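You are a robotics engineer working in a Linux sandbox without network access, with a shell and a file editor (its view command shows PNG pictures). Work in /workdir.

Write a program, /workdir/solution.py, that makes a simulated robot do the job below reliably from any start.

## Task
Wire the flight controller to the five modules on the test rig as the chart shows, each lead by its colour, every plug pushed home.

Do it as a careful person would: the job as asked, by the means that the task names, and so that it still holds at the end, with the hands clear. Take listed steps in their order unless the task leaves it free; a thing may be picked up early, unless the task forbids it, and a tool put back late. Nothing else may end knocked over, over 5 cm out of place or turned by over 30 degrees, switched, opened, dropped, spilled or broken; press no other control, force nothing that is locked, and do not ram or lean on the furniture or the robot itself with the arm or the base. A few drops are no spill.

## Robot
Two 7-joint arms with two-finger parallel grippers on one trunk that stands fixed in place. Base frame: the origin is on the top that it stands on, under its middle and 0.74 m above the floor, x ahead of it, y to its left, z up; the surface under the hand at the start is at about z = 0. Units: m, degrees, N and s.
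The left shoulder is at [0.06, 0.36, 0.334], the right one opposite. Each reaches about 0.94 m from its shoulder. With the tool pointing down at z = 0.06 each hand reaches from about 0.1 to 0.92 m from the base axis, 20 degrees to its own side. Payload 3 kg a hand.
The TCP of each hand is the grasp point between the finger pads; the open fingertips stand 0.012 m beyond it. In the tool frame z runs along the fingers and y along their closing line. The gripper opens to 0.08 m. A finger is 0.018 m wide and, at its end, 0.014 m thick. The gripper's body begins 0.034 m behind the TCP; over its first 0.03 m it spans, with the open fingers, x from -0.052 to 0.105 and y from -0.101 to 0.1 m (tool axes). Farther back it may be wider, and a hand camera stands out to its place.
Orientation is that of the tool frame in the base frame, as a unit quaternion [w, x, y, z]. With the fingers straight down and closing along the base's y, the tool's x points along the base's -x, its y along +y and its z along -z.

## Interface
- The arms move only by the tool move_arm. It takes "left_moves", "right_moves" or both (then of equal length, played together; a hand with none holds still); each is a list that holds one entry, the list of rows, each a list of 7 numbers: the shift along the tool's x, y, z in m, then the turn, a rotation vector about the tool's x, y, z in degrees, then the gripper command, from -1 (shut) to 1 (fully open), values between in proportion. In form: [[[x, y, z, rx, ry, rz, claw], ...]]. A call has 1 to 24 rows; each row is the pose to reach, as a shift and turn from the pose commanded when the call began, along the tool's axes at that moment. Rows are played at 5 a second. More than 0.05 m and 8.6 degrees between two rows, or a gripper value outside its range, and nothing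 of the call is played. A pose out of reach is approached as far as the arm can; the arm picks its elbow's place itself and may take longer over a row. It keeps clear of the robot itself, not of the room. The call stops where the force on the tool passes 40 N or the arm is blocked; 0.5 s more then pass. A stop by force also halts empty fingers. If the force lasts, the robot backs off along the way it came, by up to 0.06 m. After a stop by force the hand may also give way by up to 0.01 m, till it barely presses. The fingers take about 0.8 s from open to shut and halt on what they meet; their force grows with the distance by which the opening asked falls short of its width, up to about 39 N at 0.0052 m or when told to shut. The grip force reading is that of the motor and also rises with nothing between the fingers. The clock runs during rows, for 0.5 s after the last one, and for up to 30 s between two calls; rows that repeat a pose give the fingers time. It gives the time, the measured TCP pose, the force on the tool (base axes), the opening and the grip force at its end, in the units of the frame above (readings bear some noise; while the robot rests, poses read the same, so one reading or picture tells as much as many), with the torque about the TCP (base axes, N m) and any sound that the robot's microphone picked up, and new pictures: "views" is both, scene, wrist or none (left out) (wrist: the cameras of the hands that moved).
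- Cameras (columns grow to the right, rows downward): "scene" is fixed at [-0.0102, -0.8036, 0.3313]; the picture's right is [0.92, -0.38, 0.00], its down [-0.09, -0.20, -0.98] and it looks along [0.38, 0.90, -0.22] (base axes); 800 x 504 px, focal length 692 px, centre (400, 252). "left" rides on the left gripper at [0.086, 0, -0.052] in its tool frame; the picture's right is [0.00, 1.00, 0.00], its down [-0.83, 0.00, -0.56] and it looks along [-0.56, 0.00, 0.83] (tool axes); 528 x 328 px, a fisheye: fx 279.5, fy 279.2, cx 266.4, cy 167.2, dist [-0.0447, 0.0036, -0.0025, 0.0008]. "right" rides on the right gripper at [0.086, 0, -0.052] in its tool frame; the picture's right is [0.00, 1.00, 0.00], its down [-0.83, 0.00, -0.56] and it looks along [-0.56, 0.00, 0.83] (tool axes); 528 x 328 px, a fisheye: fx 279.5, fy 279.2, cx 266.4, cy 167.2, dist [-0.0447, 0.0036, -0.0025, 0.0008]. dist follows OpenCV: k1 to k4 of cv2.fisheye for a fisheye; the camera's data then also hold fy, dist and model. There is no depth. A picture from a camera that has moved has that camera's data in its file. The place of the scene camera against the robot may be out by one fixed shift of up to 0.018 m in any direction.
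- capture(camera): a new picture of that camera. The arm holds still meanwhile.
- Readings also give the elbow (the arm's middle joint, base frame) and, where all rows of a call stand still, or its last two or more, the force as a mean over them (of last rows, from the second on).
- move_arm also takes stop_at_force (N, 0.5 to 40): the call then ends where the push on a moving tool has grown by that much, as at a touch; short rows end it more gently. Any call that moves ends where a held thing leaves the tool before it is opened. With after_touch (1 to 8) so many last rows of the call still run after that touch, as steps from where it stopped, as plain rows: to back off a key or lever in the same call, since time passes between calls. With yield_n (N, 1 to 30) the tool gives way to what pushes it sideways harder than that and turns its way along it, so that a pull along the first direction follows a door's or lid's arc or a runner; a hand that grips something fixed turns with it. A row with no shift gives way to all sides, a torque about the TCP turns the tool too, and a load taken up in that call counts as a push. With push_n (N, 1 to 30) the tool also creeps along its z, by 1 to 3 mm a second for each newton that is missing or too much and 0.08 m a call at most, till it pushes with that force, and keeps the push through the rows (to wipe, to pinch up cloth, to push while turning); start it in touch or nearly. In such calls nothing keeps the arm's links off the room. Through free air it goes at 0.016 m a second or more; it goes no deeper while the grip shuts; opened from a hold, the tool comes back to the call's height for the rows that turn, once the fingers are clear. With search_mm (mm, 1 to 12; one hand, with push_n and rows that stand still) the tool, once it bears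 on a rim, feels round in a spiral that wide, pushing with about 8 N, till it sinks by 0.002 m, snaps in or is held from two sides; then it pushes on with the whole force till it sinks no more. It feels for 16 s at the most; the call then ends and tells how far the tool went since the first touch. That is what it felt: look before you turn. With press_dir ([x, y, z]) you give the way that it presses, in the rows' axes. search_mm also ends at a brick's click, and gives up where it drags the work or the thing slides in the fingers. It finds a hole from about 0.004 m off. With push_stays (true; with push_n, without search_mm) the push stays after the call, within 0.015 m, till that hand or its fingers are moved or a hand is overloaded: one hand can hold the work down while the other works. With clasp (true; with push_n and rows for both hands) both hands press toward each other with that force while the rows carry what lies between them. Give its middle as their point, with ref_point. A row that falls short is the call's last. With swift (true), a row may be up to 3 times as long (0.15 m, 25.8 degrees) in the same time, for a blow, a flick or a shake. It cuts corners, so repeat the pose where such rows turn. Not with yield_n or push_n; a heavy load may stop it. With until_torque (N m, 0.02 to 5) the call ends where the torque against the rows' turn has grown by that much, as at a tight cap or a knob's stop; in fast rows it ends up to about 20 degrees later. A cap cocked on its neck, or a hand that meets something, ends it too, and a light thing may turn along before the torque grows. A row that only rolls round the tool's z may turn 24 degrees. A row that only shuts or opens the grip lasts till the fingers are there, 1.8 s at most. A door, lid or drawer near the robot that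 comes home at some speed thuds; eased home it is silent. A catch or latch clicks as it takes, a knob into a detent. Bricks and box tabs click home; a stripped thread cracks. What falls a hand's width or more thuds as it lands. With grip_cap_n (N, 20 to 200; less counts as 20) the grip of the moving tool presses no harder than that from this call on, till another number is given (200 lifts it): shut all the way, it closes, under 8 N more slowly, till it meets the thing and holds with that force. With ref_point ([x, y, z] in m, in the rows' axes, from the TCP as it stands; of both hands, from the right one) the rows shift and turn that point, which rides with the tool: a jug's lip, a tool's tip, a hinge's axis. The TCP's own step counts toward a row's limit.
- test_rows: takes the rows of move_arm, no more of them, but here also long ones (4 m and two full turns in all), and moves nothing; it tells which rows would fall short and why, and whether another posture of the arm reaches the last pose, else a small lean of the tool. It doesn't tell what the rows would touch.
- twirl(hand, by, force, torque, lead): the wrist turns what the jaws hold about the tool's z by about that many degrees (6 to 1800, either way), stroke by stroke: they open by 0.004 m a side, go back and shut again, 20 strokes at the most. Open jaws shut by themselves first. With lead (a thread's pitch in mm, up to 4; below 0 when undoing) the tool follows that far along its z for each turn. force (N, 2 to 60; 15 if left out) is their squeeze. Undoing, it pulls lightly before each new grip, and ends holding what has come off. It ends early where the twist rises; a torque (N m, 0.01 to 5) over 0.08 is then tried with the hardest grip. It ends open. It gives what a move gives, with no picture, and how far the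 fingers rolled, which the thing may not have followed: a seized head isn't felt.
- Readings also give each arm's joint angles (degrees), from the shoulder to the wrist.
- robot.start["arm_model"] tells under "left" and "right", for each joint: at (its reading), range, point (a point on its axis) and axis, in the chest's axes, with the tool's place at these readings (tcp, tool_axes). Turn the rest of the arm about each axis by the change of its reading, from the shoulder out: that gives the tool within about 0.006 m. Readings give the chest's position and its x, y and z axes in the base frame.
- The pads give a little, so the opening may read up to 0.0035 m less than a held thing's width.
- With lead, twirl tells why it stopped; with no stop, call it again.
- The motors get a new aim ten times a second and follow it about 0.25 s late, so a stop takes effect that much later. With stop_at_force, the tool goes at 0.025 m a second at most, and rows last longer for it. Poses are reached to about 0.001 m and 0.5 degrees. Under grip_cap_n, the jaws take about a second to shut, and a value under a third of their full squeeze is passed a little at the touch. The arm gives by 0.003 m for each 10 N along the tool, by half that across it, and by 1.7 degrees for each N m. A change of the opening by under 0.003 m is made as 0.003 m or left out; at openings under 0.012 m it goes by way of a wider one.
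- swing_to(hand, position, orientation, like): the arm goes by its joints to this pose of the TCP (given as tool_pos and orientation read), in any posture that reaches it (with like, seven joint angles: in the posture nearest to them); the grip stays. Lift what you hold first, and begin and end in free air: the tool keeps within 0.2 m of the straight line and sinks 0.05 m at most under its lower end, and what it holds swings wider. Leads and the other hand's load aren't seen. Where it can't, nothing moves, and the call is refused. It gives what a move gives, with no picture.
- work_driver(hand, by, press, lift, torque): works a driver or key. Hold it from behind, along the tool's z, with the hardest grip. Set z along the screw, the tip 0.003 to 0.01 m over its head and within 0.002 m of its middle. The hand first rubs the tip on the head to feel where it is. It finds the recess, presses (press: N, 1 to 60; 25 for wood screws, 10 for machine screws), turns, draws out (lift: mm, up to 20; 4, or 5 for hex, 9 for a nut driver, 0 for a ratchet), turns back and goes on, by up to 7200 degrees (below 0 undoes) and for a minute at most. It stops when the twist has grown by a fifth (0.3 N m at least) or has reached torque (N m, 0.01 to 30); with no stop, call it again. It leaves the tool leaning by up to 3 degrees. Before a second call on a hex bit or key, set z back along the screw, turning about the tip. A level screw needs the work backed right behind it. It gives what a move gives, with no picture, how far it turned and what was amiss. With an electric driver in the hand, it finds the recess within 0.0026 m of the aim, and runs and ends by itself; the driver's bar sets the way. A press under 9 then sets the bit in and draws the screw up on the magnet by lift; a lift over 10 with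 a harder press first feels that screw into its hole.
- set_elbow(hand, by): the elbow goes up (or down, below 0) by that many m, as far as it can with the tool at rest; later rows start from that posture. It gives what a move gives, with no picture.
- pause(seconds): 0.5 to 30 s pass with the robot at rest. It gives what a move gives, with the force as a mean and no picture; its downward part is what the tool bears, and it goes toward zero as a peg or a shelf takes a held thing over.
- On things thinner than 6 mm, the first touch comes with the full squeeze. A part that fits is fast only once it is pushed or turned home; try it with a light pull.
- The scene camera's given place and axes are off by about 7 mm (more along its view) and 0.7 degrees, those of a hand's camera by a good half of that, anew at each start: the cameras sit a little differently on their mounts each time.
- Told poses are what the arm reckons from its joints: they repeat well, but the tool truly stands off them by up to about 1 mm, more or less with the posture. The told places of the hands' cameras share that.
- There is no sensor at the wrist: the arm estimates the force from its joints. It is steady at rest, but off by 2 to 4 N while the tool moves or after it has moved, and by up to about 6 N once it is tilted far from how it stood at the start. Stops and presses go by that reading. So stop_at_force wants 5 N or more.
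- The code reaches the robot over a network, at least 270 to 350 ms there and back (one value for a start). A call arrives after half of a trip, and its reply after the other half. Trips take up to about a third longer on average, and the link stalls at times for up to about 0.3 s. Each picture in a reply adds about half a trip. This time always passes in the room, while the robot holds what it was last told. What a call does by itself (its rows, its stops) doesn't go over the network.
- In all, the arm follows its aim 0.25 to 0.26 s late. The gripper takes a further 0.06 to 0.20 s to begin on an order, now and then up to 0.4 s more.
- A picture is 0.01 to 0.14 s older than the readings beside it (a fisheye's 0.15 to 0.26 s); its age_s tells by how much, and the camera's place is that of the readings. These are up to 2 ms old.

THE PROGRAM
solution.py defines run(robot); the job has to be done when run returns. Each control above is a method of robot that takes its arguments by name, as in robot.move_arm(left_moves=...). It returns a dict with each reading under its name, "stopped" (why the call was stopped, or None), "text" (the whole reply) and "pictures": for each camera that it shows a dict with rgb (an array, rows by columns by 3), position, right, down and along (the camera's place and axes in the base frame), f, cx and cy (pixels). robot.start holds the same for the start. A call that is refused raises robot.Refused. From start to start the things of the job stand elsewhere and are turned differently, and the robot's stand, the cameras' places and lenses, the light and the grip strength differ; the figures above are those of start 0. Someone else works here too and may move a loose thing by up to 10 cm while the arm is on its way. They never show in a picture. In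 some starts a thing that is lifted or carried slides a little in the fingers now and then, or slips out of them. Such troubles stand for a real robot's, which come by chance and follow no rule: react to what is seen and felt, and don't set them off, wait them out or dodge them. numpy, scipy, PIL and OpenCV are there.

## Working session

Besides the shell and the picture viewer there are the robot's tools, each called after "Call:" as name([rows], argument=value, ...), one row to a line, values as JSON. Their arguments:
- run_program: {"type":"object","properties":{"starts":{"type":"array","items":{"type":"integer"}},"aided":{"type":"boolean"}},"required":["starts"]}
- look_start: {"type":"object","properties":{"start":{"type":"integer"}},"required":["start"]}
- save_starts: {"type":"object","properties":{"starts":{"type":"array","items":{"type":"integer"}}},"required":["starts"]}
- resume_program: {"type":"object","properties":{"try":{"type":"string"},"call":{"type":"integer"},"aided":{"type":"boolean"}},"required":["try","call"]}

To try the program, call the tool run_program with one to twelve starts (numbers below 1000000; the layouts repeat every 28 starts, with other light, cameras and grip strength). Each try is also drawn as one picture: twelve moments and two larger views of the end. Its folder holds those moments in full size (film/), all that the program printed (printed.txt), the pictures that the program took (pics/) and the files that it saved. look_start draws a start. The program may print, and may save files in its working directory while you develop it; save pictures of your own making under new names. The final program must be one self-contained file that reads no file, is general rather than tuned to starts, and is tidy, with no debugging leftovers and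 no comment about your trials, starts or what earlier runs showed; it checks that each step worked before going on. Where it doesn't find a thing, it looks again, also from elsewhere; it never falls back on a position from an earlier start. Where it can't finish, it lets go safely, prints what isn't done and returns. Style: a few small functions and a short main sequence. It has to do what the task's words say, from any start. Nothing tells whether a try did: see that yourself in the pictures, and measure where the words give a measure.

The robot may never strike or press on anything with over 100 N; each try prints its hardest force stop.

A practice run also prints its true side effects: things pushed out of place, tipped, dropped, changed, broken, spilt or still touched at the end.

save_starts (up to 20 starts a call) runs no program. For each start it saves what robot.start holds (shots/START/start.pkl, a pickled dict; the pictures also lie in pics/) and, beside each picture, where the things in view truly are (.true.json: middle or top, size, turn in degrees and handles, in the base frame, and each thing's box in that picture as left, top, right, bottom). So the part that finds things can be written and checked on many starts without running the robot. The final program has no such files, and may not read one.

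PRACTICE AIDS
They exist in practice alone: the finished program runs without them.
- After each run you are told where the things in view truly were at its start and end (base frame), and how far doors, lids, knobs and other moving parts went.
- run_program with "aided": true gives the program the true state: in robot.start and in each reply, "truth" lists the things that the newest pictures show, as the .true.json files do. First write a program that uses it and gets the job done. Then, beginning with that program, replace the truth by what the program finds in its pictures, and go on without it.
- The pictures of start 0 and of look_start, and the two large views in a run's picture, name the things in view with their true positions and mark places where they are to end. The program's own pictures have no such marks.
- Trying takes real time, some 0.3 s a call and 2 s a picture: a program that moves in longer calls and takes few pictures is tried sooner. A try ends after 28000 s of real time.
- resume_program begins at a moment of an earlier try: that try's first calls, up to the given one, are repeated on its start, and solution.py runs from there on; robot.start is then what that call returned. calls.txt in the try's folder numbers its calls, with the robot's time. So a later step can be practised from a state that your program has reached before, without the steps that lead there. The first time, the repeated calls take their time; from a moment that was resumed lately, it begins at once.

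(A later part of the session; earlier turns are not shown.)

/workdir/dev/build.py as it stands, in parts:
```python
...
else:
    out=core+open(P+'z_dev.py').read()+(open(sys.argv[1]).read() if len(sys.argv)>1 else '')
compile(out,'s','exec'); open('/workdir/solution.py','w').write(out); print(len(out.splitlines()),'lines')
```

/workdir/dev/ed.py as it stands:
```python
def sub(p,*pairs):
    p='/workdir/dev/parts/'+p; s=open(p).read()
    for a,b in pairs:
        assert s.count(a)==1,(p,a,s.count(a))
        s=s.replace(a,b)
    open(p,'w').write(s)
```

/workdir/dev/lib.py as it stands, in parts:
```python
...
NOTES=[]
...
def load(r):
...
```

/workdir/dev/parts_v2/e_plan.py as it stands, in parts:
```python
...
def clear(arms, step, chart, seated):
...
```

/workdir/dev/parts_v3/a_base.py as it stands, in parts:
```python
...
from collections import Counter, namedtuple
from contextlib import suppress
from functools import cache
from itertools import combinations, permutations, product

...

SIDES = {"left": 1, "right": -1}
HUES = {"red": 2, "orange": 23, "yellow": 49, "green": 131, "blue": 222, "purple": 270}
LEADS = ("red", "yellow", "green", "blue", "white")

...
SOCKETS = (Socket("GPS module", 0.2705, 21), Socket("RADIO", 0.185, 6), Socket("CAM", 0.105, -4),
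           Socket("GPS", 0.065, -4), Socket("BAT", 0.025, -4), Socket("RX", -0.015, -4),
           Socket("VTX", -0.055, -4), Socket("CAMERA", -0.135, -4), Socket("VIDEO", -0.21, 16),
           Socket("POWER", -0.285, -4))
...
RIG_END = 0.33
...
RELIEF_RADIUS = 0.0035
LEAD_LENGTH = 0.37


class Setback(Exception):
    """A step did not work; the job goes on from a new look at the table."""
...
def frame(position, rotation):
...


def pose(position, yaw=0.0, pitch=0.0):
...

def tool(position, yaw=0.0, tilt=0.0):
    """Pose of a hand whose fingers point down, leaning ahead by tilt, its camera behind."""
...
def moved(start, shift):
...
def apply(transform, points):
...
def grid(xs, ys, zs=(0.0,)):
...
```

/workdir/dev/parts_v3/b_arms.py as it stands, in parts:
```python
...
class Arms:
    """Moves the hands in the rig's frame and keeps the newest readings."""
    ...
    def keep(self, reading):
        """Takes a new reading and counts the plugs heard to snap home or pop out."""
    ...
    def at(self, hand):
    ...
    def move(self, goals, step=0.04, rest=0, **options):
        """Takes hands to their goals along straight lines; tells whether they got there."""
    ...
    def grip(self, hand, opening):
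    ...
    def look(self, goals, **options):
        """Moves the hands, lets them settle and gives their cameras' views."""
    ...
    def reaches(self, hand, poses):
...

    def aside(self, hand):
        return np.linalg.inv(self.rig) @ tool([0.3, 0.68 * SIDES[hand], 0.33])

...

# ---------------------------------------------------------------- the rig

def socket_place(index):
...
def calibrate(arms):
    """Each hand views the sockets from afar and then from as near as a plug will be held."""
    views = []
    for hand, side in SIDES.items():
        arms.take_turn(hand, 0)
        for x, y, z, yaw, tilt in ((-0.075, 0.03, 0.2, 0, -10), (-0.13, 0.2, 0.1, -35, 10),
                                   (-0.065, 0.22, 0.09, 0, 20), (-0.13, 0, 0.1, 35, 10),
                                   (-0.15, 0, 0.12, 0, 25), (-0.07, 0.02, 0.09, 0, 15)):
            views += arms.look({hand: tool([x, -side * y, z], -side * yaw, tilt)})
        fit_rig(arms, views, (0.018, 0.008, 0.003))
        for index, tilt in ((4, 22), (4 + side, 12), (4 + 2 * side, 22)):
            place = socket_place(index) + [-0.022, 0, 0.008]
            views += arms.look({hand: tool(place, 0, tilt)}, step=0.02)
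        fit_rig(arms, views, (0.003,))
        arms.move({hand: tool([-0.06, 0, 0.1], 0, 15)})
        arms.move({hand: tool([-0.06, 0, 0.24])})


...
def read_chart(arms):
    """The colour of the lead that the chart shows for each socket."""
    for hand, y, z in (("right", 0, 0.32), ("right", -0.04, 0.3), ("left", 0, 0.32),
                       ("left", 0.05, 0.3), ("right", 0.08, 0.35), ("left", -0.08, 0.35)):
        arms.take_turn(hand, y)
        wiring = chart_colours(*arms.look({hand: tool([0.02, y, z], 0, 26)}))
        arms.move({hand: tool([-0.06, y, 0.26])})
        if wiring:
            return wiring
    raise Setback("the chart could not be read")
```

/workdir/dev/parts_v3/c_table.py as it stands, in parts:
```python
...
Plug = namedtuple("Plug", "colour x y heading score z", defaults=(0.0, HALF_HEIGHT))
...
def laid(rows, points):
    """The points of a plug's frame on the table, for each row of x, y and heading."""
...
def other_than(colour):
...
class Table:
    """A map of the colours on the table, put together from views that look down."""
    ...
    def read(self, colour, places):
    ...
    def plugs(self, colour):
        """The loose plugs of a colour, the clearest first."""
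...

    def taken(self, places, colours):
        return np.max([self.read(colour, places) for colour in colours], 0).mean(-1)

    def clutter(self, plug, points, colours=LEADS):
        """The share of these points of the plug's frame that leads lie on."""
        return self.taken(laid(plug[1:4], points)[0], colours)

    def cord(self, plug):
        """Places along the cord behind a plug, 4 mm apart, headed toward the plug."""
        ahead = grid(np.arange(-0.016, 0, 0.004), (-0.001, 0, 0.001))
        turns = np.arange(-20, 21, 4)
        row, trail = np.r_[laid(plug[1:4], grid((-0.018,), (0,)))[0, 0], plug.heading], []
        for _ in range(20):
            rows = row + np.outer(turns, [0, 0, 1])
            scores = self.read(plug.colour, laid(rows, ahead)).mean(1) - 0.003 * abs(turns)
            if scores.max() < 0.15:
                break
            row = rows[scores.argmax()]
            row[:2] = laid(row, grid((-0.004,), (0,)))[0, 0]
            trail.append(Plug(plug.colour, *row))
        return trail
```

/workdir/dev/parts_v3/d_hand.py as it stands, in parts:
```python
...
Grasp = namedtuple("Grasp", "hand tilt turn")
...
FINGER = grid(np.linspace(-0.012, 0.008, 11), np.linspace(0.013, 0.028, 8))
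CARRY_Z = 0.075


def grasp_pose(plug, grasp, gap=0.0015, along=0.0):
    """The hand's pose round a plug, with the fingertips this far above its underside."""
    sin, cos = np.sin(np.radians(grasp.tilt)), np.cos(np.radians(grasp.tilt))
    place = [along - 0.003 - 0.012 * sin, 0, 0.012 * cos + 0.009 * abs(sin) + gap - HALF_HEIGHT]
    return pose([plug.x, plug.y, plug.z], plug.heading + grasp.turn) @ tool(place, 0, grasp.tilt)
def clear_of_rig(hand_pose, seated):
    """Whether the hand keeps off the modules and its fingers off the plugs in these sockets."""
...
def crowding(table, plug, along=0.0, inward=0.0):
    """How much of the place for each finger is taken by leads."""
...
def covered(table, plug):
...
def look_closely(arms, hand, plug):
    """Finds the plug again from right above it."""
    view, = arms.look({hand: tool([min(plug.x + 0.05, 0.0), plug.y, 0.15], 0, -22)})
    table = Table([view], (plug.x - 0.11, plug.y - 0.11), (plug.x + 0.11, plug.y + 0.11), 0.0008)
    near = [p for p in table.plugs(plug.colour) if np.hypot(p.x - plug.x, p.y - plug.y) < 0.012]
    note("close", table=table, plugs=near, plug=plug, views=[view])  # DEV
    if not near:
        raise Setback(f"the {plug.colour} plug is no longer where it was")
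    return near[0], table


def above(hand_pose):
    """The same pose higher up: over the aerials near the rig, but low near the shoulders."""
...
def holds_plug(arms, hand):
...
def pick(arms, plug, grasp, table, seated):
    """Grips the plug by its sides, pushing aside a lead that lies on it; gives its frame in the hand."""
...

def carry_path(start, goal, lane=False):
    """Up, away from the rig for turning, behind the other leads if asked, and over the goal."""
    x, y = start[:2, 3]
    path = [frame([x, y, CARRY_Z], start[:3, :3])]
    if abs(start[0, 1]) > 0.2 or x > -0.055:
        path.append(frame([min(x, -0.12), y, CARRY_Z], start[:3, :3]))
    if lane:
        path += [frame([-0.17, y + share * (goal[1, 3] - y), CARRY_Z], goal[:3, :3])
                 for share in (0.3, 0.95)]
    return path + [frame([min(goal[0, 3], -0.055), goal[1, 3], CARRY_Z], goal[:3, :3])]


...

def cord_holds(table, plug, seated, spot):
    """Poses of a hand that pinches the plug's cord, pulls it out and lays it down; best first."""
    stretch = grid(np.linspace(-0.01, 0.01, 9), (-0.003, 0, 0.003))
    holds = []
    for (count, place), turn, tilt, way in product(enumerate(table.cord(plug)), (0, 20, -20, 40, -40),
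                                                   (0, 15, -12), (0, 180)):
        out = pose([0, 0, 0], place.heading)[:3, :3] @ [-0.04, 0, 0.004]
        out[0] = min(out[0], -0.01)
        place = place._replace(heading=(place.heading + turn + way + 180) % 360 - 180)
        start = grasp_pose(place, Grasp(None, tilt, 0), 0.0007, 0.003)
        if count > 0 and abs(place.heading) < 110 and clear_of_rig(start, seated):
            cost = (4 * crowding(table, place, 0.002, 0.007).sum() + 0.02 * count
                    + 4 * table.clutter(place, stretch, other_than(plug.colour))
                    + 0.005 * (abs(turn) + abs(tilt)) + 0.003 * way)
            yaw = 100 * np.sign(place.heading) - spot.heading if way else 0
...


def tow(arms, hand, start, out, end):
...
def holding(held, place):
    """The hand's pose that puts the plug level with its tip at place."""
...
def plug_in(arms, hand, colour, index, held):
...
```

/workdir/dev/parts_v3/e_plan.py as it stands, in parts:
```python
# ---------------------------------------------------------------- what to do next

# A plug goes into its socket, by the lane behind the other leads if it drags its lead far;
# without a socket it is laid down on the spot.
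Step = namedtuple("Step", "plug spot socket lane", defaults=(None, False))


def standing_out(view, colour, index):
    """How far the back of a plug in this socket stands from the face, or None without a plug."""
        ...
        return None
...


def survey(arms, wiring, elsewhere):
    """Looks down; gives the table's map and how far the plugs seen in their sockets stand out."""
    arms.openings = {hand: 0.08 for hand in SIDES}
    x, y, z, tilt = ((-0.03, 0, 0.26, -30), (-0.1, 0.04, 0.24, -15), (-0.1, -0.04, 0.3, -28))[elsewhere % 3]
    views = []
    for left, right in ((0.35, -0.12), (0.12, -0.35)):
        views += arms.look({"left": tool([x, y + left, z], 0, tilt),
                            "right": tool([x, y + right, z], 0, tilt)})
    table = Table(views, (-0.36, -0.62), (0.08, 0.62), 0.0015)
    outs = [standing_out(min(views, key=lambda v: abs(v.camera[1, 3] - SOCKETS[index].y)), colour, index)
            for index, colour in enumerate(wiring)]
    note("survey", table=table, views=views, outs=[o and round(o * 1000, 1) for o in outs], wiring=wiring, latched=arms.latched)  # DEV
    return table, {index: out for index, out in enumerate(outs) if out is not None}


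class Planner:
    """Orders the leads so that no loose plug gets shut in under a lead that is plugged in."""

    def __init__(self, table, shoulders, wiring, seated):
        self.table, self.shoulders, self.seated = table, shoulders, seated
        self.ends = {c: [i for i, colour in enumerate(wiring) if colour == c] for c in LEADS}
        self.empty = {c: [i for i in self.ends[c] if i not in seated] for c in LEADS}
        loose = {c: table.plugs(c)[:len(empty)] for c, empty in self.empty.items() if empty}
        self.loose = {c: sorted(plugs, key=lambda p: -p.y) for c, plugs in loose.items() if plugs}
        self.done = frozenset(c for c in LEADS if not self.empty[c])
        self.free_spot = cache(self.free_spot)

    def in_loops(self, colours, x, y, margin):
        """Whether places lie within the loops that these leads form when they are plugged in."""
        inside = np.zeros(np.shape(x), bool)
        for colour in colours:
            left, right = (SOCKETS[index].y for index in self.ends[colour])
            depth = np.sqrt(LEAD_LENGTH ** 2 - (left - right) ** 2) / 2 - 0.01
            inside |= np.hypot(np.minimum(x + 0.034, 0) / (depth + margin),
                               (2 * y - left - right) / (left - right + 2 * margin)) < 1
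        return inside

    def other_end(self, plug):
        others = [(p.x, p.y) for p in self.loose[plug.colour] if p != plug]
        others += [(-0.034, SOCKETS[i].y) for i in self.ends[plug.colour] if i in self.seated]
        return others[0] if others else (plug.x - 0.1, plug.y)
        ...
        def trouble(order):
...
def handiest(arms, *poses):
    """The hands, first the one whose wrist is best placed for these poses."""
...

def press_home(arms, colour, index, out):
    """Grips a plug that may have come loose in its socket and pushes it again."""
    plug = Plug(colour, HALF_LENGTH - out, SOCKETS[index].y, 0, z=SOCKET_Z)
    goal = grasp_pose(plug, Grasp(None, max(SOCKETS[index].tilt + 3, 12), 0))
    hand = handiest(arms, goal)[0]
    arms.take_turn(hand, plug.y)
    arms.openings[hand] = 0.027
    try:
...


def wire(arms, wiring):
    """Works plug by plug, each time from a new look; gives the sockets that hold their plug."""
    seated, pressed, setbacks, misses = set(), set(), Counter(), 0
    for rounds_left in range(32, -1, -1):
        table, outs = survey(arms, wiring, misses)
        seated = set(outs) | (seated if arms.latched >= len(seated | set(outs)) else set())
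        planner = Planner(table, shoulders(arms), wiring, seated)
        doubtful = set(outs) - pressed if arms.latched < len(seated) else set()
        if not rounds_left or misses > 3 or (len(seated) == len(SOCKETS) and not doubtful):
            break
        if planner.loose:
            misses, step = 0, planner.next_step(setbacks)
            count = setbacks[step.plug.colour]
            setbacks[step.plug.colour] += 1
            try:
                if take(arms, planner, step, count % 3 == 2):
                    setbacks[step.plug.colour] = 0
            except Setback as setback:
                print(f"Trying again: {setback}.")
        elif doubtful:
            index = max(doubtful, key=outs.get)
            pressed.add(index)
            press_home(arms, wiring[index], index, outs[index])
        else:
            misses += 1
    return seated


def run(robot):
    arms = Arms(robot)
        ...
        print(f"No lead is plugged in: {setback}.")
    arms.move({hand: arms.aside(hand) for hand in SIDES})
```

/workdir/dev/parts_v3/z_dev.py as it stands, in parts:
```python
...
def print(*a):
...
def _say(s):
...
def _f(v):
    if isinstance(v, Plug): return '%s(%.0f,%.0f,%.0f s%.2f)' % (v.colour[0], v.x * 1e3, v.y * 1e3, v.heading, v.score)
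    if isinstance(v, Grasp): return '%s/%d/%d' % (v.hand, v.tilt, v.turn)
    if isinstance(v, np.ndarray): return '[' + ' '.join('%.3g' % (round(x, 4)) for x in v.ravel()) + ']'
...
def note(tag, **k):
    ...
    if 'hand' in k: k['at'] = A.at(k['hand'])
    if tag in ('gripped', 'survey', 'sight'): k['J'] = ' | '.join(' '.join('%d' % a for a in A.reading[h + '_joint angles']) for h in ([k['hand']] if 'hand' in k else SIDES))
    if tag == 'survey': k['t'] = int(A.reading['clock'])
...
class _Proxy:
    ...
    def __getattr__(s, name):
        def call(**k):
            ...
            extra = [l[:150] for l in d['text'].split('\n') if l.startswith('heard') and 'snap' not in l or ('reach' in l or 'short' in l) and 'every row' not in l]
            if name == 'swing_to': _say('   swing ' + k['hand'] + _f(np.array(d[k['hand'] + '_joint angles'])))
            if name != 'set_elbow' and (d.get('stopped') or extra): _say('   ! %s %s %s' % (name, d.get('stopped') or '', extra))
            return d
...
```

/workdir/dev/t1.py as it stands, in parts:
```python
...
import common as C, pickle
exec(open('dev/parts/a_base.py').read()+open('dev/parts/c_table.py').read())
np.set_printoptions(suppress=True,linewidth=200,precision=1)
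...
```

View /workdir/pics/a.png

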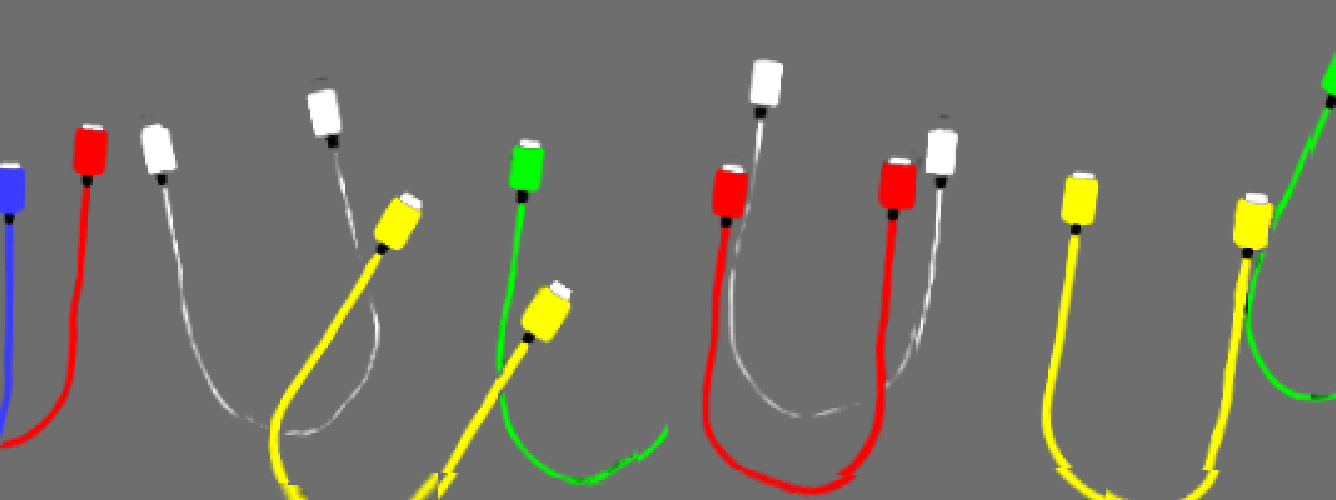

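```bash
cd /workdir && cat > dev/e1.py <<'E'
import sys; sys.path.insert(0,'/workdir/dev')
from ed import sub
import re
sub('a_base.py',
 ('from itertools import combinations, permutations, product','from itertools import groupby, permutations, product'),
 ('from contextlib import suppress\nfrom functools import cache\n','from functools import cache\n'),
 ('LEAD_LENGTH = 0.37\n',''),
 ('SIDES = {"left": 1, "right": -1}\n','SIDES = {"left": 1, "right": -1}\nSHOULDERS = {"left": (0.06, 0.36, 0.334), "right": (0.06, -0.36, 0.334)}  # in the base frame\n'))
s=open('/workdir/dev/parts/b_arms.py').read()
a=s.index('    def aside(self, hand):'); b=s.index('# ---------------------------------------------------------------- the rig')
s=s[:a]+'''    def posture(self, hand, goal):
        """For a pose: how far the wrist is from the shoulder, and the first and last joint's angle."""
        place = self.rig @ goal
        way = apply(place, [0, 0, -0.207]) - SHOULDERS[hand]
        x, y, z = way @ place[:3, :3]
        first = -SIDES[hand] * np.degrees(np.arctan2(way[1], way[0]))
        yaw = np.degrees(np.arctan2(-place[0, 1], place[1, 1]))
        return np.hypot(np.hypot(x, y) - 0.088, z), first, first + SIDES[hand] * yaw

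    def strain(self, hand, poses):
        """How near these poses take the arm to its limits, which lie at 1."""
        span, _, last = np.array([self.posture(hand, goal) for goal in poses]).T
        return max(0, np.max([(0.34 - span) / 0.12, (span - 0.64) / 0.075, (last - 85) / 34])) ** 2

    def over(self, hand, x, y):
        """A pose high above the table, as near to this place as the arm is at ease."""
        shoulder = apply(np.linalg.inv(self.rig), SHOULDERS[hand])[:2]
        way = [x, y] - shoulder
        distance = np.linalg.norm(way)
        return tool([*(shoulder + way / distance * np.clip(distance, 0.42, 0.64)), 0.33])

    def swing(self, hand, goal):
        """Goes to a pose high up; the arm, which winds itself up over many moves, is unwound."""
        x, y, z = self.at(hand)[:3, 3]
        if z < 0.25:
            self.move({hand: self.over(hand, x, y)})
        _, first, last = self.posture(hand, goal)
        place = self.rig @ goal
        turn = np.roll(Rotation.from_matrix(place[:3, :3]).as_quat(), 1)
        try:
            self.keep(self.robot.swing_to(hand=hand, position=place[:3, 3].tolist(),
                                          orientation=turn.tolist(),
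                                          like=[first, 0, 0, 125, 0, 60, last]))
        except self.robot.Refused:
            note("refused", hand=hand)  # DEV
            self.move({hand: goal})

    def step_aside(self, hand):
        aside = np.linalg.inv(self.rig) @ tool([0.34, 0.66 * SIDES[hand], 0.33])
        if np.linalg.norm((self.at(hand) - aside)[:3, 3]) > 0.03:
            self.swing(hand, aside)

    def take_turn(self, hand, x, y):
        """Brings one hand high above a place and the other out of its way."""
        self.step_aside("left" if hand == "right" else "right")
        self.swing(hand, self.over(hand, x, y))


'''+s[b:]
open('/workdir/dev/parts/b_arms.py','w').write(s)
sub('b_arms.py',
 ('arms.take_turn(hand, 0)','arms.take_turn(hand, -0.06, 0)'),
 ('        arms.move({hand: tool([-0.06, 0, 0.24])})\n',''),
 ('arms.take_turn(hand, y)','arms.take_turn(hand, -0.06, y)'),
 ('        arms.move({hand: tool([-0.06, y, 0.26])})\n',''))
sub('c_table.py',
 ('''    def taken(self, places, colours):
        return np.max([self.read(colour, places) for colour in colours], 0).mean(-1)

    def clutter(self, plug, points, colours=LEADS):
        """The share of these points of the plug's frame that leads lie on."""
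        return self.taken(laid(plug[1:4], points)[0], colours)
''','''    def clutter(self, plug, points, colours=LEADS):
        """The share of these points of the plug's frame that leads lie on."""
        places = laid(plug[1:4], points)[0]
        return np.max([self.read(colour, places) for colour in colours], 0).mean()

    def nearness(self, colours, places):
        """How closely these leads pass by the places; about 1 right on a cord."""
        taken = np.max([self.maps[colour] for colour in colours], 0) > 0.15
        near = ndimage.gaussian_filter(ndimage.maximum_filter(taken, 3) * 7.0, 0.02 / self.cell)
        return ndimage.map_coordinates(near, ((places - self.low) / self.cell).T, order=1)

    def lies_on(self, upper, lower):
        """How many cells of one lead fill gaps in the other's cord, as where it lies across it."""
        cells = np.argwhere((self.maps[upper] > 0.7) & (self.maps[lower] < 0.2))
        lines = laid(grid((0,), (0,), np.arange(0, 180, 10)), grid((-21, -16, -11, 11, 16, 21), (0,)))
        probes = np.moveaxis(cells[:, None, None] + lines / 1000 / self.cell, -1, 0)
        cord = ndimage.map_coordinates(ndimage.maximum_filter(self.maps[lower], 3), probes, order=1)
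        return (cord.min(2).max(1) > 0.05).sum()
'''))
s=open('/workdir/dev/parts/d_hand.py').read()
a=s.index('def carry_path('); b=s.index('def cord_holds(')
s=s[:a]+'''def off_rig(hand_pose, z):
    """The pose at another height, drawn back from the rig's face unless it is beside the rig."""
    x, y, _ = hand_pose[:3, 3]
    return frame([x if beside_rig(y) else min(x, -0.055), y, z], hand_pose[:3, :3])


def laying_out(landing, goal):
    """Poses that set a hanging plug down and draw its cord out toward the goal, so it falls flat."""
    x, y = off_rig(goal, 0)[:2, 3] - landing
    line = pose([*landing, 0], np.degrees(np.arctan2(y, x)))
    return [line @ frame([along, 0, z], goal[:3, :3])
            for along, z in ((0.06, HOIST_Z), (0.06, 0.42), (0.17, 0.36), (0.245, 0.29))]


def carry_path(start, goal, hoist=None):
    """Up and over the goal; with hoist, the other plug is lifted from one place to another."""
    x, y = start[:2, 3]
    path = [frame([x, y, CARRY_Z], start[:3, :3])]
    if hoist:
        lying, landing = hoist
        top = frame([*(lying - 0.085 * start[:2, 0]), HOIST_Z], start[:3, :3])
        path += [top, *laying_out(landing, goal), off_rig(goal, 0.16)]
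    elif abs(start[0, 1]) > 0.2 or x > -0.055:
        path.append(frame([min(x, -0.12), y, CARRY_Z], start[:3, :3]))
    return path + [off_rig(goal, CARRY_Z)]


def carry(arms, hand, path):
    width = arms.width(hand)
    for goal in path:
        there = arms.move({hand: goal}, stop_at_force=12)
        if arms.width(hand) < width - 0.002:
            raise Setback("the lead slipped out of the fingers")
        if not there:
            raise Setback("the lead held the hand back")
    note("carried", hand=hand)  # DEV


def lay_down(arms, hand, goal, hoist=None):
    carry(arms, hand, carry_path(arms.at(hand), goal, hoist))
    arms.move({hand: moved(goal, [0, 0, 0.015])}, stop_at_force=8)
    arms.move({hand: goal}, step=0.002, stop_at_force=7)


def let_go(arms, hand):
    """Opens the fingers, lower down if they hold a lead in the air, and rises clear of the leads."""
    if arms.openings[hand] == 0:
        if arms.width(hand) > 0.002 and arms.at(hand)[2, 3] > 0.05:
            arms.move({hand: off_rig(arms.at(hand), 0.022)}, step=0.005, stop_at_force=8)
        arms.grip(hand, min(arms.width(hand) + 0.008, 0.08))
    x, y, z = arms.at(hand)[:3, 3]
    if z < 0.06:
        arms.move({hand: moved(arms.at(hand), [-0.008 * (x > -0.05), 0, 0.035])}, step=0.008)
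    top = off_rig(arms.at(hand), min(above(arms.at(hand))[2, 3], 0.13))
    for _ in range(4):
        if arms.move({hand: top}, stop_at_force=9) or not arms.reading["stopped"]:
            break
        top = off_rig(moved(top, [0.012, 0, 0]), top[2, 3])
    arms.move({hand: above(arms.at(hand))})


'''+s[b:]
open('/workdir/dev/parts/d_hand.py','w').write(s)
sub('d_hand.py',
 ('CARRY_Z = 0.075\n','CARRY_Z = 0.075\nHOIST_Z = 0.48\n\n\ndef beside_rig(y):\n    return abs(y) > RIG_END + 0.06\n'),
 ('''    view, = arms.look({hand: tool([min(plug.x + 0.05, 0.0), plug.y, 0.15], 0, -22)})
''','''    x = min(plug.x + 0.05, 0.09 if beside_rig(plug.y) else 0.0)
    arms.take_turn(hand, x, plug.y)
    view, = arms.look({hand: tool([x, plug.y, 0.15], 0, -22)})
'''))
s=open('/workdir/dev/parts/e_plan.py').read()
a=s.index('def standing_out('); b=s.index('def survey(')
standing=s[a:b]
a=s.index('def press_home('); b=s.index('def wire(')
press=s[a:b].replace('''    hand = handiest(arms, goal)[0]
    arms.take_turn(hand, plug.y)
''','''    hand = min(SIDES, key=lambda hand: arms.strain(hand, [goal]))
    arms.take_turn(hand, -0.06, plug.y)
''').replace("max(SOCKETS[index].tilt + 3, 12)","tilts_for(index)[0]")
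new='''# ---------------------------------------------------------------- what to do next

# A plug goes into its socket or, without one, onto the spot. With hoist, the whole lead is
# lifted: it holds where the other plug lies and where it is to land.
Step = namedtuple("Step", "plug grasp socket spot hoist")


'''+standing+'''def survey(arms, wiring, elsewhere):
    """Looks down; gives the table's map and how far the plugs seen in their sockets stand out."""
    x, y, z, tilt = ((-0.03, 0, 0.26, -30), (-0.1, 0.04, 0.26, -15),
                     (-0.08, -0.04, 0.3, -28))[elsewhere % 3]
    stations = {hand: {"middle": tool([x, y + 0.12 * side, z], 0, tilt),
                       "end": tool([x, y + 0.35 * side, z], 0, tilt),
                       "beside": tool([0.05, y + 0.48 * side, z], 0, -10)}
                for hand, side in SIDES.items()}
    for hand in sorted(SIDES, key=lambda hand: SIDES[hand] * arms.at(hand)[1, 3]):
        arms.swing(hand, stations[hand]["end"])
    arms.openings = {hand: 0.08 for hand in SIDES}
    views = []
    for left, right in (("middle", "beside"), ("beside", "middle"), ("end", "end")):
        views += arms.look({"left": stations["left"][left], "right": stations["right"][right]})
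    table = Table(views, (-0.36, -0.62), (0.22, 0.62), 0.0015)
    outs = [standing_out(min(views, key=lambda v: abs(v.camera[1, 3] - SOCKETS[index].y)), colour, index)
            for index, colour in enumerate(wiring)]
    note("survey", table=table, views=views, outs=[o and round(o * 1000, 1) for o in outs], wiring=wiring, latched=arms.latched)  # DEV
    return table, {index: out for index, out in enumerate(outs) if out is not None}


def tilts_for(index):
    """The leans of the hand that suit a socket, or laying a plug down; the best first."""
    if index is None:
        return [4, -10, 14, -20, 25]
    return [tilt for tilt in (12, 22, 25, 0) if tilt >= SOCKETS[index].tilt + 3]


def at_socket(index, tilt=None):
    """The hand's pose when it has pushed a plug into this socket."""
    tilt = tilts_for(index)[0] if tilt is None else tilt
    return tool(socket_place(index) + [-0.017, 0, 0.008], 0, tilt)


def target(step):
    """The hand's pose at the end of the step."""
    if step.socket is not None:
        return at_socket(step.socket, step.grasp.tilt)
    turn = 100 * np.sign(step.grasp.turn) if abs(step.grasp.turn) > 90 else 0
    return grasp_pose(step.spot, step.grasp._replace(turn=turn))


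def route(step):
    start, goal = grasp_pose(step.plug, step.grasp), target(step)
    return [above(start), start, *carry_path(start, goal, step.hoist), goal]


class Planner:
    """So that no loose plug gets shut in under a lead that is plugged in, the leads are first
    laid beside the rig, the topmost first, and then fetched and wired one by one."""

    def __init__(self, arms, table, wiring, seated):
        self.arms, self.table, self.seated = arms, table, seated
        self.ends = {c: [i for i, colour in enumerate(wiring) if colour == c] for c in LEADS}
        self.empty = {c: [i for i in self.ends[c] if i not in seated] for c in LEADS}
        self.unwired = [c for c in LEADS if self.empty[c]]
        self.loose = {c: plugs[:len(self.empty[c])] for c in self.unwired
                      if (plugs := [p for p in table.plugs(c) if not self.in_socket(p)])}
        self.in_front = [c for c, plugs in self.loose.items() if len(self.empty[c]) == 2
                         and not any(beside_rig(p.y) and p.x > 0.02 for p in plugs)]
        self.spots = cache(self.spots)

    def in_socket(self, plug):
        return any(np.hypot(plug.x + 0.01, plug.y - SOCKETS[index].y) < 0.02
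                   for index in self.ends[plug.colour] if index in self.seated)

    def other_end(self, plug):
        others = [(p.x, p.y) for p in self.loose[plug.colour] if p != plug]
        others += [(-0.034, SOCKETS[i].y) for i in self.ends[plug.colour] if i in self.seated]
        return others[0] if others else (min(plug.x - 0.05, -0.15), plug.y)

    def next_lead(self, failures):
        """A lead that is half wired, else one to be laid aside, else the next from the middle out."""
        def rank(colour):
            outer = max(abs(SOCKETS[index].y) for index in self.ends[colour])
            burden = sum(min(max(self.table.lies_on(other, colour)
                                 - self.table.lies_on(colour, other), 0), 8)
                         for other in self.loose if other != colour) / 8
            if len(self.empty[colour]) == 1:
                return burden
            if colour in self.in_front:
                return 10 + burden - outer - 0.3 * any(abs(p.y) > RIG_END for p in self.loose[colour])
            return 20 + burden + outer

        return min(self.loose, key=lambda colour: rank(colour) + 15 * (len(failures[colour]) // 6))

    def spots(self, colour, index, y, anchor, swerve=0.0):
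        """Places near y for a plug on its way to a socket, each with the trouble of fetching it.
        The lead's other end is at anchor; swerve is how far its cord turns the plug away from it."""
        rows = grid(np.arange(-0.23, -0.1, 0.015), y + np.arange(-0.12, 0.13, 0.02))
        ways = rows[:, :2] - anchor
        rows[:, 2] = swerve * np.degrees(np.arctan2(ways[:, 1], ways[:, 0]))
        spans = np.linalg.norm(ways, axis=1)
        costs = (3 * self.table.nearness(other_than(colour), rows[:, :2]) + 2 * abs(rows[:, 1] - y)
                 + 20 * abs(spans - spans.clip(0.26 if swerve else 0.08, 0.31)))
        spots = []
        for cost, row in zip(costs, rows):
            start = grasp_pose(Plug(colour, *row), Grasp(None, tilts_for(index)[0], 0))
            poses = [start, off_rig(start, CARRY_Z), at_socket(index)]
            spots.append((cost + 2 * min(self.arms.strain(hand, poses) for hand in SIDES),
                          Plug(colour, *row)))
        return spots

    def free_spot(self, plug, y):
        return min(self.spots(plug.colour, self.empty[plug.colour][0], y, self.other_end(plug)))[1]

    def parking(self, plug, hand):
        """The trouble and the step of laying a lead beside the rig, on this hand's side."""
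        places = grid(np.arange(0.07, 0.135, 0.01), SIDES[hand] * np.arange(0.43, 0.555, 0.01))[:, :2]
        costs = (self.table.nearness(other_than(plug.colour), places)
                 + 1.5 * (abs(places[:, 1]) - 0.43) - 3 * (places[:, 0] - 0.13))
        x, y = places[costs.argmin()]
        reach = self.arms.strain(hand, [at_socket(index, 12) for index in self.ends[plug.colour]])
        hoist = self.other_end(plug), (-0.21, y - 0.03 * SIDES[hand])
        return costs.min() + reach, Step(plug, None, None, Plug(plug.colour, x, y, 0), hoist)

    def first_end(self, plug, hand, first, second):
        """The trouble and the step of plugging one end in, the other landing before its socket."""
        spots = self.spots(plug.colour, second, SOCKETS[second].y, (-0.055, SOCKETS[first].y), 0.8)
        cost, landing = min((cost + 2 * self.arms.strain(hand, laying_out(spot[1:3], at_socket(first))),
                             spot[1:3]) for cost, spot in sorted(spots)[:40])
        return cost, Step(plug, None, first, None, (self.other_end(plug), landing))

    def aims(self, plug, hand):
        """What this hand might do with the plug, each with its trouble."""
        empty = self.empty[plug.colour]
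        if len(empty) == 1:
            spot = self.free_spot(plug, SOCKETS[empty[0]].y)
            return [(0, Step(plug, None, empty[0], None, None)), (4, Step(plug, None, None, spot, None))]
        if plug.colour in self.in_front and len(self.in_front) > 1:
            return [self.parking(plug, hand)]
        cost, step = self.parking(plug, hand)
        return [self.first_end(plug, hand, *ends) for ends in permutations(empty)] + [(cost + 6, step)]

    def steps(self, colour, failed):
        """The ways to go on with a lead, the best first; those like one that failed come later."""
        found = []
        for plug, hand in product(self.loose[colour], SIDES):
            turns = list(dict.fromkeys(-np.clip(plug.heading, -turn, turn) for turn in (0, 12, 25)))
            hemmed = 3 * covered(self.table, plug) + 2 * crowding(self.table, plug).sum()
            for cost, aim in self.aims(plug, hand):
                if aim.socket is None and abs(plug.heading) > 90:
                    turns.append(-180 * np.sign(plug.heading))
                for (count, tilt), turn in product(enumerate(tilts_for(aim.socket)), turns):
                    step = aim._replace(grasp=Grasp(hand, tilt, turn))
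                    if clear_of_rig(grasp_pose(plug, step.grasp), self.seated):
                        found.append((cost + hemmed + 0.15 * count + min(abs(turn), 40) / 30
                                      + 2 * self.arms.strain(hand, route(step))
                                      + sum(alike(step, other) for other in failed), step))
        found.sort(key=lambda option: option[0])
        note("options", best=[(round(c, 1), s) for c, s in found[:1]], loose=[p for v in self.loose.values() for p in v])  # DEV
        return [step for cost, step in found if self.arms.strain(step.grasp.hand, route(step)) < 1.5]


def alike(step, other):
    same_plug = np.hypot(step.plug.x - other.plug.x, step.plug.y - other.plug.y) < 0.02
    return same_plug * (0.5 + 0.5 * (step.grasp.hand == other.grasp.hand)
                        + 0.5 * (step.grasp == other.grasp) + 0.5 * (step.socket == other.socket))


# ---------------------------------------------------------------- the job

def bring(arms, planner, step, plug, table):
    """Picks the plug up and plugs it in or lays it down."""
    hand = step.grasp.hand
    try:
        held = pick(arms, plug, step.grasp, table, planner.seated)
        if step.socket is None:
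            return lay_down(arms, hand, target(step), step.hoist)
        goal = holding(held, socket_place(step.socket) - [0.017, 0, 0])
        carry(arms, hand, carry_path(arms.at(hand), goal, step.hoist))
        try:
            plug_in(arms, hand, plug.colour, step.socket, held)
        except Setback:
            if holds_plug(arms, hand):
                spot = planner.free_spot(step.plug, SOCKETS[step.socket].y)
                lay_down(arms, hand, grasp_pose(spot, step.grasp._replace(turn=0)))
            raise
        planner.seated.add(step.socket)
    finally:
        let_go(arms, hand)


def pull_clear(arms, planner, plug):
    """Tows a plug that cannot be gripped where it lies to a free spot, by the cord."""
    spot, near = planner.free_spot(plug, plug.y), grasp_pose(plug, Grasp(None, 0, 0), along=-0.04)
    for hand in sorted(SIDES, key=lambda hand: arms.strain(hand, [near])):
        seen, table = look_closely(arms, hand, plug)
        for start, out, end in cord_holds(table, seen, planner.seated, spot)[:10]:
            if arms.reaches(hand, [above(start), start, *carry_path(out, end), end]):
                try:
                    return tow(arms, hand, start, out, end)
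                finally:
                    let_go(arms, hand)
    raise Setback(f"the {plug.colour} lead offers no hold")


def advance(arms, planner, colour, failed):
    """Takes the best step with a lead that the arm can do; failed keeps those that led nowhere."""
    steps = planner.steps(colour, failed) if len(failed) % 3 < 2 else []
    for (hand, plug), group in groupby(steps[:10], lambda step: (step.grasp.hand, step.plug)):
        failed.append(None)
    pull_clear(arms, planner, planner.loose[colour][0])


'''+press
open('/workdir/dev/parts/e_plan.py','w').write(new+s[s.index('def wire('):])
E
python3 dev/e1.py
```

```text
(no output)
```

```bash
cd /workdir && cat > dev/e2.py <<'E'
import sys; sys.path.insert(0,'/workdir/dev')
from ed import sub
s=open('/workdir/dev/parts/e_plan.py').read()
a=s.index('def advance('); b=s.index('def press_home(')
s=s[:a]+'''def advance(arms, planner, colour, failed):
    """Takes the best step with a lead that the arm can do, else tows the lead by its cord.
    failed collects the steps tried since the lead last got on."""
    steps = planner.steps(colour, failed) if len(failed) % 3 < 2 else []
    failed.append(steps[0] if steps else None)
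    for (hand, plug), group in groupby(steps[:10], lambda step: (step.grasp.hand, step.plug)):
        seen, table = look_closely(arms, hand, plug)
        for step in group:
            if arms.reaches(hand, route(step._replace(plug=seen))):
                failed[-1] = step
                note("step", step=step)  # DEV
                bring(arms, planner, step, seen, table)
                if step.socket is not None or step.hoist:
                    failed.clear()
                return
    plugs = planner.loose[colour]
    pull_clear(arms, planner, plugs[len(failed) % len(plugs)])


'''+s[b:s.index('def wire(')]+'''def wire(arms, wiring):
    """Works plug by plug, each time from a new look; gives the sockets that hold their plug."""
    seated, pressed, failures, misses = set(), set(), {colour: [] for colour in LEADS}, 0
    for rounds_left in range(36, -1, -1):
        table, outs = survey(arms, wiring, misses + sum(map(len, failures.values())))
        seated = set(outs) | (seated if arms.latched >= len(seated | set(outs)) else set())
        planner = Planner(arms, table, wiring, seated)
        doubtful = set(outs) - pressed if arms.latched < len(seated) else set()
        if not rounds_left or misses > 3 or (len(seated) == len(SOCKETS) and not doubtful):
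            break
        if planner.loose and (len(planner.loose) == len(planner.unwired) or misses > 1):
            misses, colour = 0, planner.next_lead(failures)
            try:
                advance(arms, planner, colour, failures[colour])
            except Setback as setback:
                print(f"Trying again: {setback}.")
        elif doubtful and not planner.unwired:
            index = max(doubtful, key=outs.get)
            pressed.add(index)
            press_home(arms, wiring[index], index, outs[index])
        else:
            misses += 1
    return seated


'''+s[s.index('def run('):].replace('    arms.move({hand: arms.aside(hand) for hand in SIDES})\n','    for hand in SIDES:\n        arms.step_aside(hand)\n')
open('/workdir/dev/parts/e_plan.py','w').write(s)
sub('e_plan.py',
('''            turns = list(dict.fromkeys(-np.clip(plug.heading, -turn, turn) for turn in (0, 12, 25)))
''',''),
('''                if aim.socket is None and abs(plug.heading) > 90:
''','''                turns = list(dict.fromkeys(-np.clip(plug.heading, -turn, turn) for turn in (0, 12, 25)))
                if aim.spot and not aim.hoist and abs(plug.heading) > 90:
'''),
('for other in failed), step))','for other in failed if other), step))'))
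sub('d_hand.py',('path += [top, *laying_out','path += [off_rig(start, 0.12), top, *laying_out'))
sub('z_dev.py',("    if isinstance(v, Grasp):","    if isinstance(v, Step): return '%s %s %s%s' % (_f(v.plug), _f(v.grasp), v.socket if v.spot is None else '>%.0f,%.0f' % (v.spot.x * 1e3, v.spot.y * 1e3), ' ^%.0f,%.0f' % tuple(np.array(v.hoist[1]) * 1e3) if v.hoist else '')\n    if isinstance(v, Grasp):"),
 ("('gripped', 'survey', 'sight')","('gripped', 'survey', 'sight', 'carried')"),
 ("            if name == 'swing_to': _say('   swing ' + k['hand'] + _f(np.array(d[k['hand'] + '_joint angles'])))\n",""))
E
python3 dev/e2.py; python3 dev/build.py
cat > dev/t6.py <<'E'
exec(open('/workdir/dev/lib.py').read())
WIR='blue green yellow blue red green white yellow white red'.split()
LAY=pickle.load(open('/workdir/dev/lay.pkl','rb'))
class Fake(Table):
    def __init__(s,P,seated):
        s.low=np.array([-.36,-.62]); s.cell=.0015; s.P=P; s.maps={c:np.zeros((387,827),np.float32) for c in LEADS}
        px=lambda q:((np.array(q)-s.low)/s.cell)[...,::-1].round().astype(np.int32)
        t=np.linspace(0,1,40)[:,None]
        for c in LEADS:
            ps=[p for p in P if p.colour==c]
            for p in ps: cv2.fillPoly(s.maps[c],[px(laid(p[1:4],np.array([[.013,.009],[.013,-.009],[-.013,-.009],[-.013,.009]]))[0])],1)
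            ps+=[Plug(c,-0.013,SOCKETS[i].y,0) for i in seated if WIR[i]==c]
            best=None
            for k in np.arange(0.02,0.3,0.005):
                a,b=(laid(p[1:4],np.array([[-.02,0],[-k,0]]))[0] for p in ps)
                q=(1-t)**3*a[0]+3*t*(1-t)**2*a[1]+3*t*t*(1-t)*b[1]+t**3*b[0]
                if np.linalg.norm(np.diff(q,axis=0),axis=1).sum()>0.36: break
            cv2.polylines(s.maps[c],[px(q)],False,1,2)
    def plugs(s,c): return [p for p in s.P if p.colour==c]
class R: start={}
for s,(face,yc,P) in LAY.items():
    if len(sys.argv)>1 and str(s) not in sys.argv[1:]: continue
    P=[Plug(*p) for p in P]; seated=set(); out=[]; t0=time.time()
    arms=Arms(R); arms.rig=pose([face,yc,0])
    for _ in range(20):
        pl=Planner(arms,Fake(P,seated),WIR,seated)
        if not pl.loose: break
        c=pl.next_lead({c:[] for c in LEADS}); steps=pl.steps(c,[])
        if not steps: out.append(c+' NONE'); break
        st=steps[0]; cost=NOTES[-1][1]['best'][0][0]; P.remove(st.plug); g=st.grasp; e=arms.strain(g.hand,route(st))
        if st.hoist:
            P=[p for p in P if p.colour!=c]; end=np.array(st.spot[1:3] if st.spot else (-0.055,SOCKETS[st.socket].y)); w=np.array(st.hoist[1])-end
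            P.append(Plug(c,*st.hoist[1],np.degrees(np.arctan2(w[1],w[0]))*(1 if st.spot else 0.8)))
        if st.spot: P.append(st.spot)
        else: seated.add(st.socket)
        out.append((c[0] if st.spot else c[0].upper()+str(st.socket))+g.hand[0].upper()+('' if g.tilt in(4,12) else str(g.tilt))+('(%d,%d)'%tuple(np.array(st.hoist[1])*100) if st.hoist and not st.spot else '')+('!%.1f'%e if e>0.6 else '')+('$%.0f'%cost if cost>3 else ''))
    print(s,'%.2f'%yc,' '.join(out),'%.0fs'%(time.time()-t0),flush=True)
E
(python3 dev/t6.py $(seq 0 13) > /tmp/a.txt & python3 dev/t6.py $(seq 14 27) > /tmp/b.txt; wait; cat /tmp/a.txt /tmp/b.txt)
```

```text
1166 lines
14 -0.05 bR14 rR wL yL G1R(-23,-1)!1.4$3 G5L Y7L(-23,10) Y2R W8L25(-21,4)!1.2$3 W6R B0R25(-21,0)!0.9 B3L R4R(-14,-26) R9L22 4s
15 -0.05 bL-20 gR-10 rR wL14 Y7L22(-20,10) Y2R G1R25(-23,-1)!0.9 G5L W8L22(-21,4) W6R B3L25(-18,29)!1.2 B0R25 R4R(-14,-26) R9L22 4s
16 -0.14 bR rR wR-10 yR-20 G5R0(-23,16)!0.9$3 G1R Y2R(-15,-13) Y7L W6R0(-17,-28) W8L22 B0R25(-23,6) B3L R4R(-11,-26) R9R!1.4 4s
17 -0.05 rR bR wL gL14 Y7L(-20,10) Y2R G5L(-23,18) G1R W8L25(-21,4)!1.2$3 W6R B0R25(-21,0) B3L R4R25(-14,-26)!0.9$3 R9L22 4s
18 -0.10 gR-10 bL rR wL Y7L(-15,10) Y2R G1R25(-23,-1)!0.6 G5L W8L22(-20,6) W6R0 B3L25(-21,27)!1.1 B0R25 R4R(-11,-26) R9R!1.3 4s
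19 -0.05 bL-10 gR-10 rR wL Y7L(-20,10) Y2R G1R25(-23,-1)!0.9 G5L W8L22(-21,4) W6R B3L25(-18,29)!1.2 B0R25 R4R(-14,-26) R9L22 4s
20 -0.07 bL14 gR-10 rR wL Y7L(-17,10) Y2R G1R25(-23,-1)!0.8 G5L W8L22(-21,6) W6R B3L25(-21,27)!1.2 B0R25 R4R(-12,-26) R9L22!0.6 4s
21 -0.14 bR-10 gR-20 wR rR Y7L25(-11,12) Y2R G1R(-23,-1) G5L W6R0(-17,-28) W8L22!0.6 B0R25(-23,6) B3L R4R(-11,-26) R9R!1.4 4s
22 0.06 gR-20 bL-20 rL-10 wR Y7L(-20,10) Y2R G1R25(-18,-9)!1.2 G5L W6R(-23,-24) W8L22 B3L25(-14,31)!0.9 B0R25 R9L(-20,-1) R4R 4s
23 0.05 bL-10 gR rL-10 wR Y2R(-23,-13) Y7L G1R25(-18,-9)!1.2 G5L W6R(-23,-24) W8L22 B3L25(-14,31)!0.9 B0R25 R9L(-20,-1) R4R 5s
24 -0.05 bL-10 rR gL yL W8L22(-11,4) W6R Y7L(-20,10) Y2R G5L(-23,18) G1R B3L25(-18,29)!1.2 B0R25 R4R25(-14,-26)!0.9$3 R9L22 4s
25 -0.10 gR-20 rR bR wL Y7L22(-15,10) Y2R G1R25(-23,-1)!0.6 G5L W8L25(-20,6)!1.1$4 W6R0 B0R25(-23,4) B3L R4R(-11,-26) R9R!1.3 4s
26 -0.05 gR-20 rR bR wL Y7L(-20,10) Y2R G1R25(-23,-1)!0.9 G5L W8L25(-21,4)!1.2$3 W6R B0R25(-21,0) B3L R4R(-14,-26) R9L22 4s
27 -0.03 bL-10 gR-20 rR yL W8L22(-14,4) W6R Y7L(-23,10) Y2R G1R25(-23,-1)!1.0 G5L B3L25(-14,31)!1.1 B0R25 R4R(-14,-26) R9L22 4sTraceback (most recent call last):
  File "/workdir/dev/t6.py", line 26, in <module>
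    pl=Planner(arms,Fake(P,seated),WIR,seated)
                    ~~~~^^^^^^^^^^
  File "/workdir/dev/t6.py", line 15, in __init__
    a,b=(laid(p[1:4],np.array([[-.02,0],[-k,0]]))[0] for p in ps)
    ^^^
ValueError: not enough values to unpack (expected 2, got 1)
```

```bash
cd /workdir && sed -i 's/            best=None/            if len(ps)<2: continue/' dev/t6.py && sed -i "s/^        if st.hoist:$/        if '-v' in sys.argv: print(c,g,st.socket,cost,' '.join('%d\/%d'%(arms.posture(g.hand,q)[0]*100,arms.posture(g.hand,q)[2]) for q in route(st)))\n        if st.hoist:/" dev/t6.py && python3 dev/t6.py 19 21 -v
```

```text
blue Grasp(hand='left', tilt=-10, turn=np.float64(-12.0)) None 0.9 29/29 31/29 29/29 29/29 48/12 41/5 36/5 39/3 42/3 48/-2 48/-2 49/-2
green Grasp(hand='right', tilt=-10, turn=np.float64(-0.0)) None 0.6 28/-14 30/-14 28/-14 28/-14 51/1 42/-13 37/-13 40/-9 43/-8 49/-11 49/-11 50/-11
red Grasp(hand='right', tilt=4, turn=np.float64(-0.0)) None 0.4 50/61 51/61 50/61 50/61 58/48 40/-29 35/-29 37/-21 40/-17 46/-20 46/-20 47/-20
white Grasp(hand='left', tilt=4, turn=np.float64(-0.0)) None 0.1 39/55 41/55 39/55 39/55 63/54 38/-10 32/-10 35/-6 37/-5 43/-9 44/-9 45/-9
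yellow Grasp(hand='left', tilt=12, turn=np.float64(-0.0)) 7 0.0 54/71 55/71 54/71 54/71 59/59 44/-2 40/-2 45/-2 50/-1 53/60 54/60 56/57
yellow Grasp(hand='right', tilt=12, turn=np.float64(-0.0)) 2 0.0 34/-36 36/-36 34/-36 34/-36 43/53 46/50
green Grasp(hand='right', tilt=25, turn=np.float64(-0.0)) 1 2.1 22/-193 24/-193 22/-193 22/-193 60/-187 37/11 33/11 38/8 43/7 47/62 48/62 50/58
green Grasp(hand='left', tilt=12, turn=np.float64(-0.0)) 5 0.0 34/-41 35/-41 34/-41 34/-41 44/54 46/50
white Grasp(hand='left', tilt=22, turn=np.int64(0)) 8 0.6 37/-11 40/-11 39/-11 38/-11 32/-17 43/4 39/4 46/3 50/3 58/66 59/66 61/63
white Grasp(hand='right', tilt=12, turn=np.float64(-0.0)) 6 0.4 28/-40 30/-40 28/-40 28/-40 32/39 35/36
blue Grasp(hand='left', tilt=25, turn=np.float64(-0.0)) 3 2.7 21/-174 23/-174 21/-174 21/-174 59/-177 33/-35 28/-35 30/-24 33/-19 34/52 35/52 39/48
blue Grasp(hand='right', tilt=25, turn=np.float64(-0.0)) 0 0.0 48/-30 50/-30 48/-30 48/-30 55/65 58/62
red Grasp(hand='right', tilt=12, turn=np.int64(0)) 4 1.1 43/-21 45/-21 44/-21 43/-21 38/-34 38/-60 33/-60 33/-44 34/-36 36/47 37/47 40/44
red Grasp(hand='left', tilt=22, turn=np.float64(-0.0)) 9 0.8 56/-18 58/-18 56/-18 56/-18 66/68 68/65
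19 -0.05 bL-10 gR-10 rR wL Y7L(-20,10) Y2R G1R25(-23,-1)!0.9 G5L W8L22(-21,4) W6R B3L25(-18,29)!1.2 B0R25 R4R(-14,-26) R9L22 5s
blue Grasp(hand='right', tilt=-10, turn=np.float64(-0.0)) None 0.3 56/93 57/93 56/93 56/93 57/85 44/-28 39/-28 43/-21 46/-18 52/-20 52/-20 53/-20
green Grasp(hand='right', tilt=-20, turn=np.float64(-0.0)) None 1.0 28/-36 30/-36 28/-36 28/-36 48/-17 49/-34 45/-34 49/-27 52/-23 58/-24 58/-24 59/-24
white Grasp(hand='right', tilt=4, turn=np.float64(-0.0)) None 0.5 36/58 38/58 37/58 36/58 48/41 46/-46 41/-46 44/-37 47/-32 52/-32 52/-32 53/-32
red Grasp(hand='right', tilt=4, turn=np.float64(-0.0)) None 0.9 42/41 43/41 42/41 42/41 56/26 42/-36 37/-36 40/-27 42/-23 43/-27 44/-27 45/-27
yellow Grasp(hand='left', tilt=25, turn=np.float64(-0.0)) 7 0.5 64/70 65/70 64/70 64/70 66/61 47/-27 44/-27 50/-22 55/-19 60/67 60/67 62/64
yellow Grasp(hand='right', tilt=12, turn=np.float64(-0.0)) 2 0.0 32/-35 35/-35 33/-35 32/-35 36/46 39/43
green Grasp(hand='right', tilt=12, turn=np.int64(0)) 1 0.0 47/-30 49/-30 48/-30 47/-30 42/-47 38/0 33/0 37/0 40/0 41/52 42/52 45/49
green Grasp(hand='left', tilt=12, turn=np.float64(-0.0)) 5 0.0 42/-36 44/-36 42/-36 42/-36 51/59 54/56
white Grasp(hand='right', tilt=0, turn=np.int64(0)) 6 2.4 54/-32 55/-32 54/-32 53/-32 47/-47 39/-68 34/-68 32/-49 32/-40 29/24 30/24 34/22
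white Grasp(hand='left', tilt=22, turn=np.float64(-0.0)) 8 1.2 67/-21 68/-21 67/-21 67/-21 68/69 69/66
blue Grasp(hand='right', tilt=25, turn=np.float64(-0.0)) 0 1.9 26/-208 28/-208 26/-208 26/-208 62/-196 37/9 32/9 37/6 42/5 46/61 47/61 50/58
blue Grasp(hand='left', tilt=12, turn=np.float64(-0.0)) 3 0.0 35/-39 37/-39 35/-39 35/-39 45/54 48/51
red Grasp(hand='right', tilt=12, turn=np.int64(0)) 4 2.8 41/-29 43/-29 41/-29 41/-29 40/-42 40/-85 35/-85 32/-65 31/-54 30/38 31/38 35/35
red Grasp(hand='right', tilt=12, turn=np.float64(-0.0)) 9 2.8 20/80 23/80 20/80 19/80 24/-12 28/-11
21 -0.14 bR-10 gR-20 wR rR Y7L25(-11,12) Y2R G1R(-23,-1) G5L W6R0(-17,-28) W8L22!0.6 B0R25(-23,6) B3L R4R(-11,-26) R9R!1.4 4s
```

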